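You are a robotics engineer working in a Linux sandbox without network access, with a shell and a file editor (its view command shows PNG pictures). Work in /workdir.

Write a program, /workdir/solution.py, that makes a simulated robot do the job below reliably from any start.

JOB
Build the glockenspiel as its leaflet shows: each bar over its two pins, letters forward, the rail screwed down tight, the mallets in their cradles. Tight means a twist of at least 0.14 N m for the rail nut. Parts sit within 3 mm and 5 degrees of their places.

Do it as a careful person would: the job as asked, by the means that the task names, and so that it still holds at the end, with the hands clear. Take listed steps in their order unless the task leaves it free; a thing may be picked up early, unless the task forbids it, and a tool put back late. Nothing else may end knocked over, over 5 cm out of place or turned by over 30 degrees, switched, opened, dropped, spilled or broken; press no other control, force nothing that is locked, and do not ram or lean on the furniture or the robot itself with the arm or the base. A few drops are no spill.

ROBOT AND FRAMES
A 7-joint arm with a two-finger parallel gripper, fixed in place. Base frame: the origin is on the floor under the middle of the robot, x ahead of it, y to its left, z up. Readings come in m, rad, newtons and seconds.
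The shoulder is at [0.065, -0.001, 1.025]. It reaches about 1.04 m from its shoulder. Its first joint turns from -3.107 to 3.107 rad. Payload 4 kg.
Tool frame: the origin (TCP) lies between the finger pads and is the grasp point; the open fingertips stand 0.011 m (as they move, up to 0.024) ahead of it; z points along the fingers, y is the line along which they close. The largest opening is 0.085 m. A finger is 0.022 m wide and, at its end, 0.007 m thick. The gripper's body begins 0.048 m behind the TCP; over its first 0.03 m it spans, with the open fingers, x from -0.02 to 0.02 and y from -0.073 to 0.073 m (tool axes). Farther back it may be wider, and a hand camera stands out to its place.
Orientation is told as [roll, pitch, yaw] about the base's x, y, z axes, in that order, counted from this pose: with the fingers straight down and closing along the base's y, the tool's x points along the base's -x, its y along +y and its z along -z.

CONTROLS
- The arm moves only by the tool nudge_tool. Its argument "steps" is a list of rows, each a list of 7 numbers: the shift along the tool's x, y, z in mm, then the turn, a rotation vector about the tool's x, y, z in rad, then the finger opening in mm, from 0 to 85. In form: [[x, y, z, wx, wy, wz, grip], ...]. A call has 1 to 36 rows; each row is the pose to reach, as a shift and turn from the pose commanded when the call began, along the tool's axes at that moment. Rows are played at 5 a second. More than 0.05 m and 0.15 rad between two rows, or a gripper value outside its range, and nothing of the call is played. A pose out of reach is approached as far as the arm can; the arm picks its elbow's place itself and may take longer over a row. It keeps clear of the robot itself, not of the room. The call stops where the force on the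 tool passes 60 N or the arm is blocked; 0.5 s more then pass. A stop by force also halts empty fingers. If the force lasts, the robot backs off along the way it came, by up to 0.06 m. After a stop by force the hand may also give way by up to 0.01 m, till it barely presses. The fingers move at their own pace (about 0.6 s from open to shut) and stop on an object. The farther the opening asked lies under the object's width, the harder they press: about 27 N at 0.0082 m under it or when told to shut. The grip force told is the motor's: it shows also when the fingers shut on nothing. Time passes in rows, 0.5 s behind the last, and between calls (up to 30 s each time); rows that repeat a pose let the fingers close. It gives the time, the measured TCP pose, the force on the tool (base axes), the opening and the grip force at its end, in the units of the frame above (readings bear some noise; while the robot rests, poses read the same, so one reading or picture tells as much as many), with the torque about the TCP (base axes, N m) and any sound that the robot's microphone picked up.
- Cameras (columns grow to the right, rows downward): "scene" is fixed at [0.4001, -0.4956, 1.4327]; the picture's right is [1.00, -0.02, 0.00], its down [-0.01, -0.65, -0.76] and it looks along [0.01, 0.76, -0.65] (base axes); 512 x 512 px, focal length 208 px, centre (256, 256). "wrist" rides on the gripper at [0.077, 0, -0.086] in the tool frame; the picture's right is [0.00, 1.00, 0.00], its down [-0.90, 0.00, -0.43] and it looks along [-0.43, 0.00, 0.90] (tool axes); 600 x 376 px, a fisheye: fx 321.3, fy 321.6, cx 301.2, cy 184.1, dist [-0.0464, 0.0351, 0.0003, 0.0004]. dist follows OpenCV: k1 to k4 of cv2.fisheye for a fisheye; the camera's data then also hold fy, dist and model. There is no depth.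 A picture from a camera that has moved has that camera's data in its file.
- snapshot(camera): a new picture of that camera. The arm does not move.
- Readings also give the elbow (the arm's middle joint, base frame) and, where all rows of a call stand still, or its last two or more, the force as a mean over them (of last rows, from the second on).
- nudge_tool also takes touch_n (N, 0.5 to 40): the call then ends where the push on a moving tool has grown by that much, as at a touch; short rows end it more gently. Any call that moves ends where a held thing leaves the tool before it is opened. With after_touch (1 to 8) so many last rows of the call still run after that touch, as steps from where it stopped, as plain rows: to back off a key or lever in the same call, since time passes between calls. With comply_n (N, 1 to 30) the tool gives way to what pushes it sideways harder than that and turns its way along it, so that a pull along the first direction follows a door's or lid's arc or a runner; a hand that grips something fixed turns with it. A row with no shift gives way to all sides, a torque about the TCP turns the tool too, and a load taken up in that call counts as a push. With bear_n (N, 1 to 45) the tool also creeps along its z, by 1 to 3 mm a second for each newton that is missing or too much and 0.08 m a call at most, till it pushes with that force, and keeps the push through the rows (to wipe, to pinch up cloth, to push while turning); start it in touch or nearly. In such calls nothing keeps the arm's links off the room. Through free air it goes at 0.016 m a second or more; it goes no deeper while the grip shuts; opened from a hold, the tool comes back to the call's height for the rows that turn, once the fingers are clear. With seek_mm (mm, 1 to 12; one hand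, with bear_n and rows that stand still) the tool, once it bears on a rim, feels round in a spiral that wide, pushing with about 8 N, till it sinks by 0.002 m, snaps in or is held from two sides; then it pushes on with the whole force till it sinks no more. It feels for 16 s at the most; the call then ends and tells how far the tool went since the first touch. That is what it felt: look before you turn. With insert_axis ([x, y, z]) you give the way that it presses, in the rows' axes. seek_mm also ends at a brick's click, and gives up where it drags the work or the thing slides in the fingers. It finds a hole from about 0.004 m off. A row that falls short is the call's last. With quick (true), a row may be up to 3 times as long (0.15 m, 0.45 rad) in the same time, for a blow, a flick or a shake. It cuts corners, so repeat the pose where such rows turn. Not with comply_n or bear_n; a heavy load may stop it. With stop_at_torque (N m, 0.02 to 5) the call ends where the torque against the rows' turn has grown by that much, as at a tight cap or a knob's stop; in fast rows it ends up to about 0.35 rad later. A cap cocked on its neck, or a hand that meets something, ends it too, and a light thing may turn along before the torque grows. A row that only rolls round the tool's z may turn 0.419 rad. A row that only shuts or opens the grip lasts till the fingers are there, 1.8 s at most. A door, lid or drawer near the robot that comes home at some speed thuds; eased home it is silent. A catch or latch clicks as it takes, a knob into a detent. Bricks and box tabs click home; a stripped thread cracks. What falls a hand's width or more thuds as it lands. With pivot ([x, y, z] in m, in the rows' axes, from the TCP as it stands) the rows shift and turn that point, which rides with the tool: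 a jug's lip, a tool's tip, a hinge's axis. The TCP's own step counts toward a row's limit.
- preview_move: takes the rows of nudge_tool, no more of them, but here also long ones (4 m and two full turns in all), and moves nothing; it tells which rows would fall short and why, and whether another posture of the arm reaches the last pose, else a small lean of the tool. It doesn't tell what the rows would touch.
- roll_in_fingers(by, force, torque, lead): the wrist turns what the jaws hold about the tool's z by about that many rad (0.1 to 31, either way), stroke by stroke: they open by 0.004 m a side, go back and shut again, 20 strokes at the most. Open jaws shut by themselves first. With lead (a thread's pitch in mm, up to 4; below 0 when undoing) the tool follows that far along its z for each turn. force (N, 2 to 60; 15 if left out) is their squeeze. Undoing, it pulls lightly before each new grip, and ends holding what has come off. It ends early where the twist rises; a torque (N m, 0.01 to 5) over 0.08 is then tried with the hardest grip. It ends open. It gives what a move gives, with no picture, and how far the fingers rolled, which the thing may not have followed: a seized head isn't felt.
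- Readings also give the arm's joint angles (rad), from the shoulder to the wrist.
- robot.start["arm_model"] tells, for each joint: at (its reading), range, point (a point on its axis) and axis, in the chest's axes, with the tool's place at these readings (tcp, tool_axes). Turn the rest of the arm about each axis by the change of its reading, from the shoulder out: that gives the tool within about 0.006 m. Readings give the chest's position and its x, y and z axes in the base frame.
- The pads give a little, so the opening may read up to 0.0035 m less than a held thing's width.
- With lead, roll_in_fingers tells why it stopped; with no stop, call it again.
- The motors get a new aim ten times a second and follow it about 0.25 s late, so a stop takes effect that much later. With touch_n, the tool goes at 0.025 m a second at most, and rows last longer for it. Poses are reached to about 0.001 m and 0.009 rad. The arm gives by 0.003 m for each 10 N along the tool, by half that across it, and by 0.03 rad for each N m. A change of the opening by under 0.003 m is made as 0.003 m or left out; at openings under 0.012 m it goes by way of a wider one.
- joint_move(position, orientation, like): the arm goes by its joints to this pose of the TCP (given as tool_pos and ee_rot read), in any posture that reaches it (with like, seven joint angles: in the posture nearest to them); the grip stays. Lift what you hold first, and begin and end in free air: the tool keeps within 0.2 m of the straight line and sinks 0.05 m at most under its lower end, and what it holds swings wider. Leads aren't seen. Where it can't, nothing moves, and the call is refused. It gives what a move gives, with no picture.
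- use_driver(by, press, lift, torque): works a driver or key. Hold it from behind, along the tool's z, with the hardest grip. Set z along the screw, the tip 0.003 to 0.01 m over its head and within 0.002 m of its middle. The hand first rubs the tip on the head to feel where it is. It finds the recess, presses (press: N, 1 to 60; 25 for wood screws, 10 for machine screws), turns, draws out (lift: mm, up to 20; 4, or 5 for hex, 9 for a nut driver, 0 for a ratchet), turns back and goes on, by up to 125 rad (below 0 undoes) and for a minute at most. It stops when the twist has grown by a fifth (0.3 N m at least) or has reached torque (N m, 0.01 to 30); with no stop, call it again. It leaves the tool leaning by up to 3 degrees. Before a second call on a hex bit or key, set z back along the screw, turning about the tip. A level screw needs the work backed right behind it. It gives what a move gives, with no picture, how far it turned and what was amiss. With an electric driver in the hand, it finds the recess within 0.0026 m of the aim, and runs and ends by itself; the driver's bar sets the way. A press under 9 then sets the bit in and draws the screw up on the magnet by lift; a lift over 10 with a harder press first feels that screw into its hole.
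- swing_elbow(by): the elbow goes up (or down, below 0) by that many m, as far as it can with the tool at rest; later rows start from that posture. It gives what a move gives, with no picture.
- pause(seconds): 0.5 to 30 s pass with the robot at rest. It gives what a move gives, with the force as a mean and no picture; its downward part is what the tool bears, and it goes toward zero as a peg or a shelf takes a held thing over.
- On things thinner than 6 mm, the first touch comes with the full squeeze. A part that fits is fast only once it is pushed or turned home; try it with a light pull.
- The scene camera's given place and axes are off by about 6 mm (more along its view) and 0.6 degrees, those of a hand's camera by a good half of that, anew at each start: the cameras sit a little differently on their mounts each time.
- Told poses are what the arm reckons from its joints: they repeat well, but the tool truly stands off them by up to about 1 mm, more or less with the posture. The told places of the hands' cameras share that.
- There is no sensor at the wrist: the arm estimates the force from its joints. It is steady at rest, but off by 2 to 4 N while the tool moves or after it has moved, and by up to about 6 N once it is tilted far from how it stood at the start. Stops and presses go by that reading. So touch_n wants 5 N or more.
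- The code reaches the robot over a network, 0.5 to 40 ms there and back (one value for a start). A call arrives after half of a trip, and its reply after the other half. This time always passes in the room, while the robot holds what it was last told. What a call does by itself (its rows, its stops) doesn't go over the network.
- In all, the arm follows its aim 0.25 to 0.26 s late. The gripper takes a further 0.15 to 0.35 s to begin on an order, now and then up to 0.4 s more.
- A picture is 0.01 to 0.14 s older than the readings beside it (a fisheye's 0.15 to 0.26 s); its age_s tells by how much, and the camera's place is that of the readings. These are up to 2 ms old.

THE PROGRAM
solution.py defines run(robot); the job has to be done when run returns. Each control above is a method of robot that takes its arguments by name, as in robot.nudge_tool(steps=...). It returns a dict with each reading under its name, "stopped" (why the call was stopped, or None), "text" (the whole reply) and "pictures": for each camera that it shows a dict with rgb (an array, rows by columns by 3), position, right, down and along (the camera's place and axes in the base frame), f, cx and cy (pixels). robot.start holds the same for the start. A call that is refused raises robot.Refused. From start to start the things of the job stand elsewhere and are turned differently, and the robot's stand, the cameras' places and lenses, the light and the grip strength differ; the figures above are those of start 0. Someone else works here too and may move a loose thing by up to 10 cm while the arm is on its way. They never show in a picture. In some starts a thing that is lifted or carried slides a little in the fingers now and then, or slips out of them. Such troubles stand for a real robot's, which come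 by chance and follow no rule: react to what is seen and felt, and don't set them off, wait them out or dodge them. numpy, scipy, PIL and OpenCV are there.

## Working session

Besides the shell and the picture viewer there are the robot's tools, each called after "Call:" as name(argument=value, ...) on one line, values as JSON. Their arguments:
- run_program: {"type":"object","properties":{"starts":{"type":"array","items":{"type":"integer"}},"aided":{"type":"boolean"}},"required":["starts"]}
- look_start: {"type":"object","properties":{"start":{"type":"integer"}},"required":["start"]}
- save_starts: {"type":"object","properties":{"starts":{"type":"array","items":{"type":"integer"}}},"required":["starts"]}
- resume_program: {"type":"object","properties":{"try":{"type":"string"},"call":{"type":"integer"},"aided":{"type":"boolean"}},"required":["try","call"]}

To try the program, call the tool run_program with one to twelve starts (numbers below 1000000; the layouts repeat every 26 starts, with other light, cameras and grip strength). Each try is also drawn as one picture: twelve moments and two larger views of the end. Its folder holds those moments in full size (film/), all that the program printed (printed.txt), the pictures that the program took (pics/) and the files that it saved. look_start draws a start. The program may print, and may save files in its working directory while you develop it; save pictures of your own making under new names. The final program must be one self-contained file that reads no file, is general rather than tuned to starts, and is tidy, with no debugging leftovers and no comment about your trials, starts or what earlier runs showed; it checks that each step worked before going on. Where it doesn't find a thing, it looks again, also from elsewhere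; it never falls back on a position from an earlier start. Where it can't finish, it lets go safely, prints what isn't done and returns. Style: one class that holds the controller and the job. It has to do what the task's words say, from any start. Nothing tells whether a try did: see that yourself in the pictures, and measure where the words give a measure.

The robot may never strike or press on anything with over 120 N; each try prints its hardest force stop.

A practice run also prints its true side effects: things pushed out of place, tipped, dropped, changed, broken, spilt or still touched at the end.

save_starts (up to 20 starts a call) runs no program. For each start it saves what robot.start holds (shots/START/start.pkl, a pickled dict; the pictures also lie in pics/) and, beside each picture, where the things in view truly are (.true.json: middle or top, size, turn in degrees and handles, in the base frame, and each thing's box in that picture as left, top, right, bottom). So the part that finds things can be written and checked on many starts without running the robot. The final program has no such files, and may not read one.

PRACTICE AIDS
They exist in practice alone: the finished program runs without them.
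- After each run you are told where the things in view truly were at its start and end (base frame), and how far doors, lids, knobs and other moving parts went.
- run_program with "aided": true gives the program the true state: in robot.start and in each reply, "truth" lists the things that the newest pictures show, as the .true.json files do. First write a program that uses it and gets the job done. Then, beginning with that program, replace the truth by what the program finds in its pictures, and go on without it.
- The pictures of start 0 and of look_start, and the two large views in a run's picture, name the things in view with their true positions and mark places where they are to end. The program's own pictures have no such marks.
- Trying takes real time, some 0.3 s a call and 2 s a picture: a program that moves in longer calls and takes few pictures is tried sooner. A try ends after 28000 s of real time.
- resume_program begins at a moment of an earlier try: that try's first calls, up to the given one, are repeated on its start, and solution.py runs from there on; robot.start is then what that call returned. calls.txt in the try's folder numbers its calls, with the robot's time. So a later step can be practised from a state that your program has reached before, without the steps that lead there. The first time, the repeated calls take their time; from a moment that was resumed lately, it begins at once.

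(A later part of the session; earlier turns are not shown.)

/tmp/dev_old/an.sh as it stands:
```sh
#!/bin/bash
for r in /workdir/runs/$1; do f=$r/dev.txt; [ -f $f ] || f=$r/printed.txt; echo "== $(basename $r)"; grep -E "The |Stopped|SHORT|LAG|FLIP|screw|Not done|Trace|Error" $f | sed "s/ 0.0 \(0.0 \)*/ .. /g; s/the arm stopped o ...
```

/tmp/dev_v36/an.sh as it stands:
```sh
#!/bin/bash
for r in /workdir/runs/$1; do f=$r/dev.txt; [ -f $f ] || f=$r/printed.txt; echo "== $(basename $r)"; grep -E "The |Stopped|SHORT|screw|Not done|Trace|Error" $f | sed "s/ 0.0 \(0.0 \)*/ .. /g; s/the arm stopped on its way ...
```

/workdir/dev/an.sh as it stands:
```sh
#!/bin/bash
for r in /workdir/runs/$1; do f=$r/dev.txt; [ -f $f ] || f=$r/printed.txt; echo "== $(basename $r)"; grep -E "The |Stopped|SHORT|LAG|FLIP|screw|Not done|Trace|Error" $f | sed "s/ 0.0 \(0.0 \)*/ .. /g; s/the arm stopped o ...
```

Call:
run_program(starts=[2,3,5,6,7,9], aided=true)

```text
start 2: the program ran to its end; ended at 1667 s after 1027 calls; force stops 0; side effects: none; picture: runs/058_start2/film.png
truly, at the start (base frame, m): glockenspiel frame middle [0.464, 0.327, 0.756], turned -49.0 degrees; tone bar middle [0.189, 0.451, 0.742], turned -45.0 degrees; tone bar middle [0.647, -0.009, 0.742], turned -45.0 degrees; tone bar middle [0.536, 0.101, 0.742], turned -45.0 degrees; tone bar middle [0.116, 0.525, 0.742], turned -45.0 degrees; tone bar middle [0.573, 0.065, 0.742], turned -45.0 degrees; tone bar middle [0.226, 0.414, 0.742], turned -45.0 degrees; tone bar middle [0.61, 0.028, 0.742], turned -45.0 degrees; tone bar middle [0.153, 0.488, 0.742], turned -45.0 degrees; keeper rail middle [0.359, 0.207, 0.729], turned -46.0 degrees; mallet middle [0.302, 0.594, 0.744],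 turned -45.0 degrees; mallet middle [0.721, 0.172, 0.744], turned -45.0 degrees; rail nut middle [0.185, 0.585, 0.736], turned 146.0 degrees; rail nut middle [0.394, 0.114, 0.731], turned 77.0 degrees; parts rest middle [0.214, 0.512, 0.738], turned -45.0 degrees; glockenspiel leaflet middle [0.637, 0.522, 0.858], turned -45.0 degrees
truly, at the end (base frame, m): glockenspiel frame middle [0.464, 0.327, 0.756], turned -50.0 degrees; tone bar middle [0.414, 0.426, 0.759], turned -50.0 degrees; tone bar middle [0.436, 0.405, 0.759], turned -49.0 degrees; tone bar middle [0.458, 0.382, 0.759], turned -49.0 degrees; tone bar middle [0.479, 0.36, 0.759], turned -50.0 degrees; tone bar middle [0.5, 0.337, 0.759], turned -50.0 degrees; tone bar middle [0.522, 0.315, 0.759], turned -50.0 degrees; tone bar middle [0.543, 0.292, 0.759], turned -49.0 degrees; tone bar middle [0.564, 0.27, 0.759], turned -49.0 degrees; keeper rail middle [0.515, 0.371, 0.772], turned -50.0 degrees; mallet middle [0.397, 0.265, 0.751], turned -50.0 degrees; mallet middle [0.417, 0.282, 0.751], turned -50.0 degrees; rail nut middle [0.421, 0.482, 0.782], turned 127.0 degrees; rail nut middle [0.61, 0.26, 0.782], turned 38.0 degrees; parts rest middle [0.634, 0.089, 0.738], turned -45.0 degrees; parts rest middle [0.214, 0.512, 0.738], turned -45.0 degrees
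truly, parts that move: c six piano key turns from 0 (shut) to 3 (open) degrees: -0 at the start, -0 to -0 on the way, -0 at the end; a sharp five piano key turns from 0 (shut) to 3 (open) degrees: -0 at the start, -0 to -0 on the way, -0 at the end; d sharp five piano key turns from 0 (shut) to 3 (open) degrees: -0 at the start, -0 to -0 on the way, -0 at the end; b five piano key turns from 0 (shut) to 3 (open) degrees: -0 at the start, -0 to -0 on the way, -0 at the end; g sharp five piano key turns from 0 (shut) to 3 (open) degrees: -0 at the start, -0 to -0 on the way, -0 at the end; a five piano key turns from 0 (shut) to 3 (open) degrees: -0 at the start, -0 to -0 on the way, -0 at the end
left []

start 3: the program ran to its end; ended at 2231 s after 1268 calls; force stops 0; side effects: none; picture: runs/058_start3/film.png
truly, at the start (base frame, m): glockenspiel frame middle [0.598, 0.407, 0.756], turned -50.0 degrees; tone bar middle [0.354, 0.538, 0.742], turned -44.0 degrees; tone bar middle [0.788, 0.056, 0.742], turned -42.0 degrees; tone bar middle [0.672, 0.161, 0.742], turned -42.0 degrees; tone bar middle [0.28, 0.611, 0.742], turned -44.0 degrees; tone bar middle [0.711, 0.126, 0.742], turned -42.0 degrees; tone bar middle [0.391, 0.501, 0.742], turned -44.0 degrees; tone bar middle [0.75, 0.091, 0.742], turned -42.0 degrees; tone bar middle [0.317, 0.574, 0.742], turned -44.0 degrees; keeper rail middle [0.479, 0.284, 0.729], turned -45.0 degrees; mallet middle [0.464, 0.682, 0.744], turned -44.0 degrees; mallet middle [0.854, 0.24, 0.744], turned -42.0 degrees; rail nut middle [0.366, 0.667, 0.736], turned 82.0 degrees; rail nut middle [0.517, 0.195, 0.731], turned -135.0 degrees; parts rest middle [0.77, 0.153, 0.738], turned -42.0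 degrees; patch lead middle [0.863, -0.072, 0.728]
truly, at the end (base frame, m): glockenspiel frame middle [0.597, 0.407, 0.756], turned -50.0 degrees; tone bar middle [0.547, 0.507, 0.759], turned -50.0 degrees; tone bar middle [0.569, 0.485, 0.759], turned -50.0 degrees; tone bar middle [0.59, 0.463, 0.759], turned -50.0 degrees; tone bar middle [0.612, 0.439, 0.759], turned -50.0 degrees; tone bar middle [0.633, 0.417, 0.759], turned -49.0 degrees; tone bar middle [0.654, 0.395, 0.759], turned -50.0 degrees; tone bar middle [0.675, 0.371, 0.759], turned -50.0 degrees; tone bar middle [0.695, 0.348, 0.759], turned -50.0 degrees; keeper rail middle [0.648, 0.45, 0.772], turned -50.0 degrees; mallet middle [0.549, 0.363, 0.751], turned -50.0 degrees; mallet middle [0.528, 0.346, 0.751], turned -50.0 degrees; rail nut middle [0.555, 0.562, 0.782], turned 118.0 degrees; rail nut middle [0.742, 0.338, 0.782], turned -180.0 degrees; parts rest middle [0.378, 0.599, 0.738], turned -44.0 degrees; glockenspiel leaflet middle [0.792, 0.565, 0.858], turned -46.0 degrees
truly, parts that move: c six piano key turns from 0 (shut) to 3 (open) degrees: -0 at the start, -0 to -0 on the way, -0 at the end; a sharp five piano key turns from 0 (shut) to 3 (open) degrees: -0 at the start, -0 to -0 on the way, -0 at the end
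left []

start 5: the program ran to its end; ended at 998 s after 555 calls; force stops 0; side effects: none; picture: runs/058_start5/film.png
truly, at the start (base frame, m): glockenspiel frame middle [0.559, 0.364, 0.756], turned -45.0 degrees; tone bar middle [0.298, 0.502, 0.742], turned -47.0 degrees; tone bar middle [0.815, 0.044, 0.742], turned -46.0 degrees; tone bar middle [0.706, 0.156, 0.742], turned -46.0 degrees; tone bar middle [0.226, 0.578, 0.742], turned -47.0 degrees; tone bar middle [0.743, 0.119, 0.742], turned -46.0 degrees; tone bar middle [0.333, 0.464, 0.742], turned -47.0 degrees; tone bar middle [0.779, 0.082, 0.742], turned -46.0 degrees; tone bar middle [0.262, 0.54, 0.742], turned -47.0 degrees; keeper rail middle [0.427, 0.262, 0.729], turned 130.0 degrees; mallet middle [0.413, 0.643, 0.744], turned -47.0 degrees; mallet middle [0.893, 0.223, 0.744], turned -46.0 degrees; rail nut middle [0.315, 0.679, 0.736], turned 71.0 degrees; rail nut middle [0.772, 0.298, 0.731], turned 154.0 degrees; parts rest middle [0.804, 0.142, 0.738], turned -46.0 degrees
truly, at the end (base frame, m): glockenspiel frame middle [0.559, 0.364, 0.756], turned -45.0 degrees; tone bar middle [0.501, 0.46, 0.759], turned -45.0 degrees; tone bar middle [0.525, 0.439, 0.759], turned -45.0 degrees; tone bar middle [0.547, 0.418, 0.759], turned -45.0 degrees; tone bar middle [0.571, 0.397, 0.759], turned -45.0 degrees; tone bar middle [0.594, 0.377, 0.759], turned -45.0 degrees; tone bar middle [0.618, 0.356, 0.759], turned -45.0 degrees; tone bar middle [0.64, 0.336, 0.759], turned -46.0 degrees; tone bar middle [0.663, 0.315, 0.759], turned -45.0 degrees; keeper rail middle [0.507, 0.328, 0.76], turned 135.0 degrees; mallet middle [0.413, 0.643, 0.744], turned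 -47.0 degrees; mallet middle [0.893, 0.223, 0.744], turned -46.0 degrees; a sharp five piano key middle [0.085, 0.791, 0.8], turned to -0.0 degrees (shut 0.0, open 3.0); d sharp five piano key middle [0.018, 0.858, 0.8], turned to -0.0 degrees (shut 0.0, open 3.0); c sharp five piano key middle [-0.001, 0.878, 0.8], turned to -0.0 degrees (shut 0.0, open 3.0); d five piano key middle [-0.019, 0.841, 0.794], turned to -0.0 degrees (shut 0.0, open 3.0)
truly, parts that move: c six piano key turns from 0 (shut) to 3 (open) degrees: -0 at the start, -0 to -0 on the way, -0 at the end; a sharp five piano key turns from 0 (shut) to 3 (open) degrees: -0 at the start, -0 to -0 on the way, -0 at the end; b five piano key turns from 0 (shut) to 3 (open) degrees: -0 at the start, -0 to -0 on the way, -0 at the end; d sharp five piano key turns from 0 (shut) to 3 (open) degrees: -0 at the start, -0 to -0 on the way, -0 at the end; a sharp four piano key turns from 0 (shut) to 3 (open) degrees: -0 at the start, -0 to -0 on the way, -0 at the end; g sharp five piano key turns from 0 (shut) to 3 (open) degrees: -0 at the start, -0 to -0 on the way, -0 at the end; f sharp five piano key turns from 0 (shut) to 3 (open) degrees: -0 at the start, -0 to -0 on the way, -0 at the end; g five piano key turns from 0 (shut) to 3 (open) degrees: -0 at the start, -0 to -0 on the way, -0 at the end
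left ['rail', 'left nut', 'right nut', 'rear mallet', 'front mallet']

start 6: the program ran to its end; ended at 1880 s after 1037 calls; force stops 0; side effects: none; picture: runs/058_start6/film.png
truly, at the start (base frame, m): glockenspiel frame middle [0.538, 0.343, 0.756], turned -47.0 degrees; tone bar middle [0.26, 0.459, 0.742], turned -46.0 degrees; tone bar middle [0.759, -0.005, 0.742], turned -39.0 degrees; tone bar middle [0.638, 0.092, 0.742], turned -39.0 degrees; tone bar middle [0.187, 0.534, 0.742], turned -46.0 degrees; tone bar middle [0.678, 0.06, 0.742], turned -39.0 degrees; tone bar middle [0.296, 0.422, 0.742], turned -46.0 degrees; tone bar middle [0.719, 0.027, 0.742], turned -39.0 degrees; tone bar middle [0.223, 0.496, 0.742], turned -46.0 degrees; keeper rail middle [0.416, 0.204, 0.729], turned 127.0 degrees; mallet middle [0.373, 0.601, 0.744], turned -46.0 degrees; mallet middle [0.814, 0.182, 0.744], turned -39.0 degrees; rail nut middle [0.459, 0.649, 0.731], turned 75.0 degrees; rail nut middle [0.726, 0.188, 0.736], turned -121.0 degrees; parts rest middle [0.736, 0.09, 0.738], turned -39.0 degrees; patch lead middle [0.793, -0.143, 0.728]
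truly, at the end (base frame, m): glockenspiel frame middle [0.538, 0.343, 0.756], turned -47.0 degrees; tone bar middle [0.482, 0.44, 0.759], turned -47.0 degrees; tone bar middle [0.506, 0.419, 0.759], turned -47.0 degrees; tone bar middle [0.529, 0.399, 0.759], turned -47.0 degrees; tone bar middle [0.551, 0.376, 0.759], turned -47.0 degrees; tone bar middle [0.573, 0.356, 0.759], turned -46.0 degrees; tone bar middle [0.596, 0.334, 0.759], turned -47.0 degrees; tone bar middle [0.619, 0.313, 0.759], turned -47.0 degrees; tone bar middle [0.64, 0.291, 0.759], turned -47.0 degrees; keeper rail middle [0.587, 0.39, 0.772], turned 133.0 degrees; mallet middle [0.373, 0.601, 0.744], turned -46.0 degrees; mallet middle [0.814, 0.182, 0.744], turned -39.0 degrees; rail nut middle [0.317, 0.526, 0.74], turned 30.0 degrees; rail nut middle [0.726, 0.188, 0.736], turned -121.0 degrees; parts rest middle [0.284, 0.52, 0.738], turned -46.0 degrees; c six piano key middle [0.051, 0.711, 0.794], turned to -0.0 degrees (shut 0.0, open 3.0)
truly, parts that move: c six piano key turns from 0 (shut) to 3 (open) degrees: -0 at the start, -0 to -0 on the way, -0 at the end
left ['left nut', 'right nut', 'rear mallet', 'front mallet']

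start 7: the program ran to its end; ended at 1778 s after 1061 calls; force stops 0; side effects: none; picture: runs/058_start7/film.png
truly, at the start (base frame, m): glockenspiel frame middle [0.58, 0.255, 0.756], turned -43.0 degrees; tone bar middle [0.339, 0.382, 0.742], turned -42.0 degrees; tone bar middle [0.773, -0.084, 0.742], turned -57.0 degrees; tone bar middle [0.689, 0.047, 0.742], turned -57.0 degrees; tone bar middle [0.262, 0.451, 0.742], turned -42.0 degrees; tone bar middle [0.717, 0.003, 0.742], turned -57.0 degrees; tone bar middle [0.378, 0.347, 0.742], turned -42.0 degrees; tone bar middle [0.745, -0.04, 0.742], turned -57.0 degrees; tone bar middle [0.301, 0.416, 0.742], turned -42.0 degrees; keeper rail middle [0.48, 0.144, 0.729], turned -48.0 degrees; mallet middle [0.443, 0.531, 0.744], turned -42.0 degrees; mallet middle [0.885, 0.076, 0.744], turned -57.0 degrees; rail nut middle [0.473, 0.604, 0.731], turned 112.0 degrees; rail nut middle [0.51, 0.037, 0.731], turned 145.0 degrees; parts rest middle [0.781, 0.014, 0.738], turned -57.0 degrees
truly, at the end (base frame, m): glockenspiel frame middle [0.581, 0.255, 0.756], turned -43.0 degrees; tone bar middle [0.519, 0.349, 0.759], turned -43.0 degrees; tone bar middle [0.543, 0.329, 0.759], turned -43.0 degrees; tone bar middle [0.568, 0.309, 0.759], turned -43.0 degrees; tone bar middle [0.59, 0.289, 0.759], turned -43.0 degrees; tone bar middle [0.615, 0.27, 0.759], turned -43.0 degrees; tone bar middle [0.639, 0.25, 0.759], turned -43.0 degrees; tone bar middle [0.662, 0.23, 0.759], turned -43.0 degrees; tone bar middle [0.686, 0.208, 0.759], turned -43.0 degrees; keeper rail middle [0.627, 0.304, 0.772], turned -43.0 degrees; mallet middle [0.521, 0.186, 0.751], turned -43.0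 degrees; mallet middle [0.539, 0.205, 0.751], turned -43.0 degrees; rail nut middle [0.521, 0.405, 0.782], turned -135.0 degrees; rail nut middle [0.733, 0.204, 0.782], turned 107.0 degrees; parts rest middle [0.361, 0.444, 0.738], turned -42.0 degrees; parts rest middle [0.782, 0.014, 0.738], turned -57.0 degrees
truly, parts that move: c six piano key turns from 0 (shut) to 3 (open) degrees: -0 at the start, -0 to -0 on the way, -0 at the end; a sharp five piano key turns from 0 (shut) to 3 (open) degrees: -0 at the start, -0 to -0 on the way, -0 at the end; b five piano key turns from 0 (shut) to 3 (open) degrees: -0 at the start, -0 to -0 on the way, -0 at the end
left []

start 9: the program ran to its end; ended at 3285 s after 1766 calls; force stops 0; side effects: none; picture: runs/058_start9/film.png
truly, at the start (base frame, m): glockenspiel frame middle [0.612, 0.251, 0.756], turned -45.0 degrees; tone bar middle [0.334, 0.39, 0.742], turned -48.0 degrees; tone bar middle [0.785, -0.091, 0.742], turned -48.0 degrees; tone bar middle [0.681, 0.025, 0.742], turned -48.0 degrees; tone bar middle [0.264, 0.467, 0.742], turned -48.0 degrees; tone bar middle [0.716, -0.014, 0.742], turned -48.0 degrees; tone bar middle [0.369, 0.352, 0.742], turned -48.0 degrees; tone bar middle [0.751, -0.053, 0.742], turned -48.0 degrees; tone bar middle [0.299, 0.429, 0.742], turned -48.0 degrees; keeper rail middle [0.484, 0.145, 0.729], turned -43.0 degrees; mallet middle [0.452, 0.528, 0.744], turned -48.0 degrees; mallet middle [0.871, 0.084, 0.744], turned -48.0 degrees; rail nut middle [0.453, 0.126, 0.731], turned 131.0 degrees; parts rest middle [0.361, 0.45, 0.738], turned -48.0 degrees; c six piano key middle [0.121, 0.64, 0.794], turned to -0.0 degrees (shut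 0.0, open 3.0); b five piano key middle [0.099, 0.649, 0.794], turned to -0.0 degrees (shut 0.0, open 3.0)
truly, at the end (base frame, m): glockenspiel frame middle [0.613, 0.25, 0.756], turned -46.0 degrees; tone bar middle [0.556, 0.345, 0.759], turned -46.0 degrees; tone bar middle [0.58, 0.325, 0.759], turned -46.0 degrees; tone bar middle [0.604, 0.305, 0.759], turned -46.0 degrees; tone bar middle [0.625, 0.283, 0.759], turned -46.0 degrees; tone bar middle [0.649, 0.263, 0.759], turned -45.0 degrees; tone bar middle [0.671, 0.242, 0.759], turned -46.0 degrees; tone bar middle [0.695, 0.221, 0.759], turned -46.0 degrees; tone bar middle [0.717, 0.199, 0.759], turned -45.0 degrees; keeper rail middle [0.662, 0.298, 0.772], turned -46.0 degrees; mallet middle [0.569, 0.202, 0.751], turned -46.0 degrees; mallet middle [0.57, 0.182, 0.744], turned -46.0 degrees; rail nut middle [0.764, 0.193, 0.782], turned 166.0 degrees; parts rest middle [0.778, 0.007, 0.738], turned -48.0 degrees; glockenspiel leaflet middle [0.818, 0.419, 0.858], turned -46.0 degrees; parts rest middle [0.361, 0.45, 0.738], turned -48.0 degrees
truly, parts that move: c six piano key turns from 0 (shut) to 3 (open) degrees: -0 at the start, -0 to -0 on the way, -0 at the end; b five piano key turns from 0 (shut) to 3 (open) degrees: -0 at the start, -0 to -0 on the way, -0 at the end; a sharp five piano key turns from 0 (shut) to 3 (open) degrees: -0 at the start, -0 to -0 on the way, -0 at the end; d sharp five piano key turns from 0 (shut) to 3 (open) degrees: -0 at the start, -0 to -0 on the way, -0 at the end; g sharp five piano key turns from 0 (shut) to 3 (open) degrees: -0 at the start, -0 to -0 on the way, -0 at the end
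left ['front mallet']
```

```bash
cd /workdir/dev; ./an.sh '058*' 110 | grep -v "TEST DROP" | cut -d'|' -f2 | head -90
```

```text
== 058_start2
76 The blue bar: stopped in row 2: the held thing left the tool
129    screw 2.2 7.4 .. 0.0S 0.0S 1.3
148    screw 2.2 6.7 .. 0.5S 0.8S
191 The rear mallet: it is not where it was.
223 The glockenspiel is built.
== 058_start3
24 The orange bar: there was no room for the fingers.
29 The orange bar: the fingers did not close on it.
197 SHORT [0.0063 0.0103] [ 0.76  1.54  0.48  0.19  0.05  2.06 -1.28] 0.736 ['w 4 (row 4: joint 6 at its 
217 The left nut: there was no room for the fingers.
239    screw 1.6 6.9 .. 0.7 0.0S 0.0S
258    screw 1.6 6.6 .. 0.7 1.2
290 The glockenspiel is built.
== 058_start5
106 The rail: there was no room for the fingers.
132 LAG [0.0114 0.0117] [ 1.76  1.34  0.7   0.66 -0.06  0.59 -0.88]
132 SHORT [0.0114 0.0117] [ 1.76  1.34  0.7   0.66 -0.06  0.59 -0.88] 0.701 []
132 The rail: fell short.
132 LAG [0.0086 0.0097] [ 1.76  1.34  0.7   0.64 -0.06  0.61 -0.88]
132 SHORT [0.0086 0.0097] [ 1.76  1.34  0.7   0.64 -0.06  0.61 -0.88] 0.698 []
135 LAG [0.0117 0.011 ] [ 1.77  1.35  0.75  0.65 -0.13  0.6  -0.85]
135 SHORT [0.0117 0.011 ] [ 1.77  1.35  0.75  0.65 -0.13  0.6  -0.85] 0.701 []
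135 The rail: fell short.
135 LAG [0.009  0.0086] [ 1.76  1.35  0.75  0.64 -0.13  0.62 -0.85]
135 SHORT [0.009  0.0086] [ 1.76  1.35  0.75  0.64 -0.13  0.62 -0.85] 0.699 []
135 LAG [0.0066 0.0031] [ 0.18  0.54 -0.61  1.64  0.41  0.68 -0.14]
135 SHORT [0.0066 0.0051] [ 0.18  0.54 -0.61  1.64  0.41  0.68 -0.14] 0.51 []
135 The rail: fell short.
138 LAG [0.0115 0.0095] [ 1.75  1.33  0.67  0.65 -0.02  0.6  -0.9 ]
138 SHORT [0.0115 0.0093] [ 1.75  1.33  0.67  0.65 -0.02  0.6  -0.9 ] 0.701 []
138 The rail: fell short.
138 LAG [0.0086 0.008 ] [ 1.74  1.34  0.67  0.64 -0.02  0.62 -0.9 ]
138 SHORT [0.0086 0.008 ] [ 1.74  1.34  0.67  0.64 -0.02  0.62 -0.9 ] 0.699 []
141 LAG [0.0116 0.0138] [ 1.74  1.33  0.64  0.65  0.03  0.59 -0.92]
141 SHORT [0.0116 0.0138] [ 1.74  1.33  0.64  0.65  0.03  0.59 -0.92] 0.701 []
141 The rail: fell short.
141 LAG [0.0088 0.0083] [ 1.74  1.33  0.64  0.64  0.03  0.61 -0.92]
141 SHORT [0.0088 0.009 ] [ 1.74  1.33  0.64  0.64  0.03  0.61 -0.92] 0.698 []
144 LAG [0.0117 0.0114] [ 1.7   1.31  0.48  0.65  0.25  0.6  -1.02]
144 SHORT [0.0117 0.0114] [ 1.7   1.31  0.48  0.65  0.25  0.6  -1.02] 0.701 []
144 The rail: fell short.
144 LAG [0.0086 0.0064] [ 1.7   1.31  0.48  0.63  0.25  0.62 -1.02]
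144 SHORT [0.0086 0.0064] [ 1.7   1.31  0.48  0.63  0.25  0.62 -1.02] 0.699 []
147 LAG [0.0116 0.0069] [ 1.73  1.33  0.6   0.64  0.07  0.6  -0.93]
147 SHORT [0.0116 0.0069] [ 1.73  1.33  0.6   0.64  0.07  0.6  -0.93] 0.701 []
147 The rail: fell short.
147 LAG [0.009  0.0083] [ 1.73  1.33  0.6   0.63  0.07  0.62 -0.93]
147 SHORT [0.009  0.0083] [ 1.73  1.33  0.6   0.63  0.07  0.62 -0.93] 0.7 []
147 LAG [0.0069 0.0078] [ 0.22  0.52 -0.55  1.64  0.35  0.67 -0.1 ]
147 SHORT [0.0067 0.0084] [ 0.22  0.52 -0.55  1.64  0.35  0.67 -0.1 ] 0.51 []
147 The rail: fell short.
150 LAG [0.0115 0.0105] [ 1.76  1.34  0.72  0.66 -0.09  0.59 -0.86]
150 SHORT [0.0115 0.0105] [ 1.76  1.34  0.72  0.66 -0.09  0.59 -0.86] 0.701 []
150 The rail: fell short.
150 LAG [0.0084 0.0085] [ 1.76  1.34  0.73  0.65 -0.09  0.61 -0.87]
150 SHORT [0.0085 0.0085] [ 1.76  1.34  0.73  0.65 -0.09  0.61 -0.87] 0.699 []
153 LAG [0.0113 0.0079] [ 1.73  1.33  0.61  0.64  0.08  0.61 -0.95]
153 SHORT [0.0113 0.0079] [ 1.73  1.33  0.61  0.64  0.08  0.61 -0.95] 0.701 []
153 The rail: fell short.
153 LAG [0.0089 0.0053] [ 1.73  1.33  0.6   0.63  0.07  0.62 -0.94]
153 SHORT [0.0089 0.0053] [ 1.73  1.33  0.6   0.63  0.07  0.62 -0.94] 0.7 []
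156 LAG [0.0119 0.0143] [ 1.76  1.35  0.74  0.64 -0.11  0.6  -0.87]
156 SHORT [0.0119 0.0143] [ 1.76  1.35  0.74  0.64 -0.11  0.6  -0.87] 0.701 []
156 The rail: fell short.
156 LAG [0.0088 0.0069] [ 1.76  1.35  0.74  0.63 -0.11  0.62 -0.87]
156 SHORT [0.0088 0.0069] [ 1.76  1.35  0.74  0.63 -0.11  0.62 -0.87] 0.7 []
159 LAG [0.0117 0.0084] [ 1.78  1.36  0.82  0.65 -0.23  0.61 -0.81]
159 SHORT [0.0117 0.0084] [ 1.78  1.36  0.82  0.65 -0.23  0.61 -0.81] 0.701 []
159 The rail: fell short.
159 LAG [0.0087 0.0076] [ 1.78  1.36  0.81  0.64 -0.23  0.62 -0.81]
159 SHORT [0.0087 0.0067] [ 1.78  1.36  0.81  0.64 -0.23  0.62 -0.81] 0.7 []
159 LAG [0.0062 0.0065] [ 0.31  0.5  -0.4   1.64  0.22  0.65  0.01]
159 SHORT [0.0063 0.0065] [ 0.31  0.5  -0.4   1.64  0.22  0.65  0.01] 0.51 []
159 The rail: fell short.
162 LAG [0.0115 0.0108] [ 1.75  1.33  0.66  0.65 -0.    0.6  -0.91]
162 SHORT [0.0115 0.0108] [ 1.75  1.33  0.66  0.65 -0.    0.6  -0.91] 0.701 []
162 The rail: fell short.
162 LAG [0.0084 0.0062] [ 1.74  1.34  0.66  0.64 -0.    0.62 -0.91]
162 SHORT [0.0084 0.0075] [ 1.74  1.34  0.66  0.64 -0.    0.62 -0.91] 0.699 []
165 LAG [0.0117 0.0119] [ 1.74  1.33  0.64  0.64  0.03  0.6  -0.92]
165 SHORT [0.0117 0.0119] [ 1.74  1.33  0.64  0.64  0.03  0.6  -0.92] 0.701 []
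165 The rail: fell short.
165 LAG [0.0087 0.0118] [ 1.74  1.34  0.64  0.62  0.03  0.62 -0.92]
165 SHORT [0.0087 0.0122] [ 1.74  1.34  0.64  0.62  0.03  0.62 -0.93] 0.699 []
168 LAG [0.0114 0.0123] [ 1.79  1.36  0.86  0.66 -0.29  0.6  -0.77]
168 SHORT [0.0114 0.0123] [ 1.79  1.36  0.86  0.66 -0.29  0.6  -0.77] 0.701 []
168 The rail: fell short.
168 LAG [0.0086 0.009 ] [ 1.79  1.36  0.86  0.65 -0.29  0.62 -0.78]
168 SHORT [0.0086 0.009 ] [ 1.79  1.36  0.86  0.65 -0.29  0.62 -0.78] 0.698 []
```

```bash
cd /workdir; ls; ls dev; cat dev/an.sh dev/tl.sh dev/mk.sh dev/rs.sh; wc dev/p*.py
```

```text
dev
pics
runs
shots
solution.py
start0
v
an.sh
arm.py
cal.pkl
cam.py
case.txt
col1.py
col2.py
crop.py
crop2.py
cropm.py
dbg.py
drop.py
ed.py
ex.sh
exp0.py
exp1.py
exp10.py
exp11.py
exp12.py
exp2.py
exp2h.py
exp3.py
exp4.py
exp5.py
exp6.py
exp7.py
exp7h.py
exp8.py
exp9.py
fing.py
geo.py
geo1.py
geo2.py
lg.py
lib0.py
m3.py
mk.sh
mont.py
mv.py
off.py
old
p0_head.py
p1_motion.py
p2_find.py
p3_cal.py
p4_job.py
py.sh
rs.sh
sh.sh
t1.py
t_bar.py
t_cal.py
t_ends.txt
t_exam.txt
t_find.py
t_flip.txt
t_gap.txt
t_leaf.py
t_leaf.txt
t_leaf2.txt
t_mal.txt
t_nutv.py
t_ov.py
t_p2.py
t_plan.py
t_plate.txt
t_plays.py
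t_rev.py
t_roll.txt
t_set.py
t_shaft.txt
t_shaft2.txt
t_stock.txt
t_strokes.py
t_stud.txt
t_tint.txt
t_wh2.txt
t_wh3.txt
t_wheel.txt
t_x.py
tl.sh
trouble.py
truths.py
views0.pkl
vm.py
#!/bin/bash
for r in /workdir/runs/$1; do f=$r/dev.txt; [ -f $f ] || f=$r/printed.txt; echo "== $(basename $r)"; grep -E "The |Stopped|SHORT|LAG|FLIP|screw|Not done|Trace|Error" $f | sed "s/ 0.0 \(0.0 \)*/ .. /g; s/the arm stopped on its way: //; s/; the commanded.*//" | cut -c1-${2:-150} | awk -F'|' '{k=$2; sub(/^[0-9]+ /,"",k); if(k!=p) print; p=k}'; done
#!/bin/bash
# tl.sh RUN from to [width]
awk -F'|' -v a=${2:-0} -v b=${3:-9999} '{split($2,x," "); if (x[1]>=a && x[1]<=b) print $2}' /workdir/runs/$1/dev.txt | grep -v "   frame\|  hold\|ELBOW\|gripped" | sed 's/  */ /g; s/\[ /[/g; s/ 0.0 \(0.0 \)*/ .. /g; s/\([0-9][0-9]\)\.[0-9]*/\1/g; s/-0\. /0 /g; s/the arm stopped on its way: //' | cut -c1-${4:-130}
#!/bin/bash
# mk.sh extra files... : builds solution.py
cd /workdir/dev
(cat p0_head.py; echo; echo; cat p1_motion.py; echo; for f in p2_find.py p3_cal.py "$@"; do cat $f; echo; done) > ../solution.py
python -c "import ast;ast.parse(open('/workdir/solution.py').read())"
#!/bin/bash
# rs.sh RUN view parts [extra files]: prepares a resume experiment and prints the call number
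cd /workdir/dev; echo "$1,$2,$3" > case.txt; ./mk.sh p4_job.py dbg.py $4 exp10.py; grep snapshot ../runs/$1/calls.txt | sed -n "$(($2+1))p"
  428  3132 21374 dev/p0_head.py
  295  1937 16909 dev/p1_motion.py
  261  2253 17630 dev/p2_find.py
  208  1639 12735 dev/p3_cal.py
  551  3807 31291 dev/p4_job.py
 1743 12768 99939 total
```

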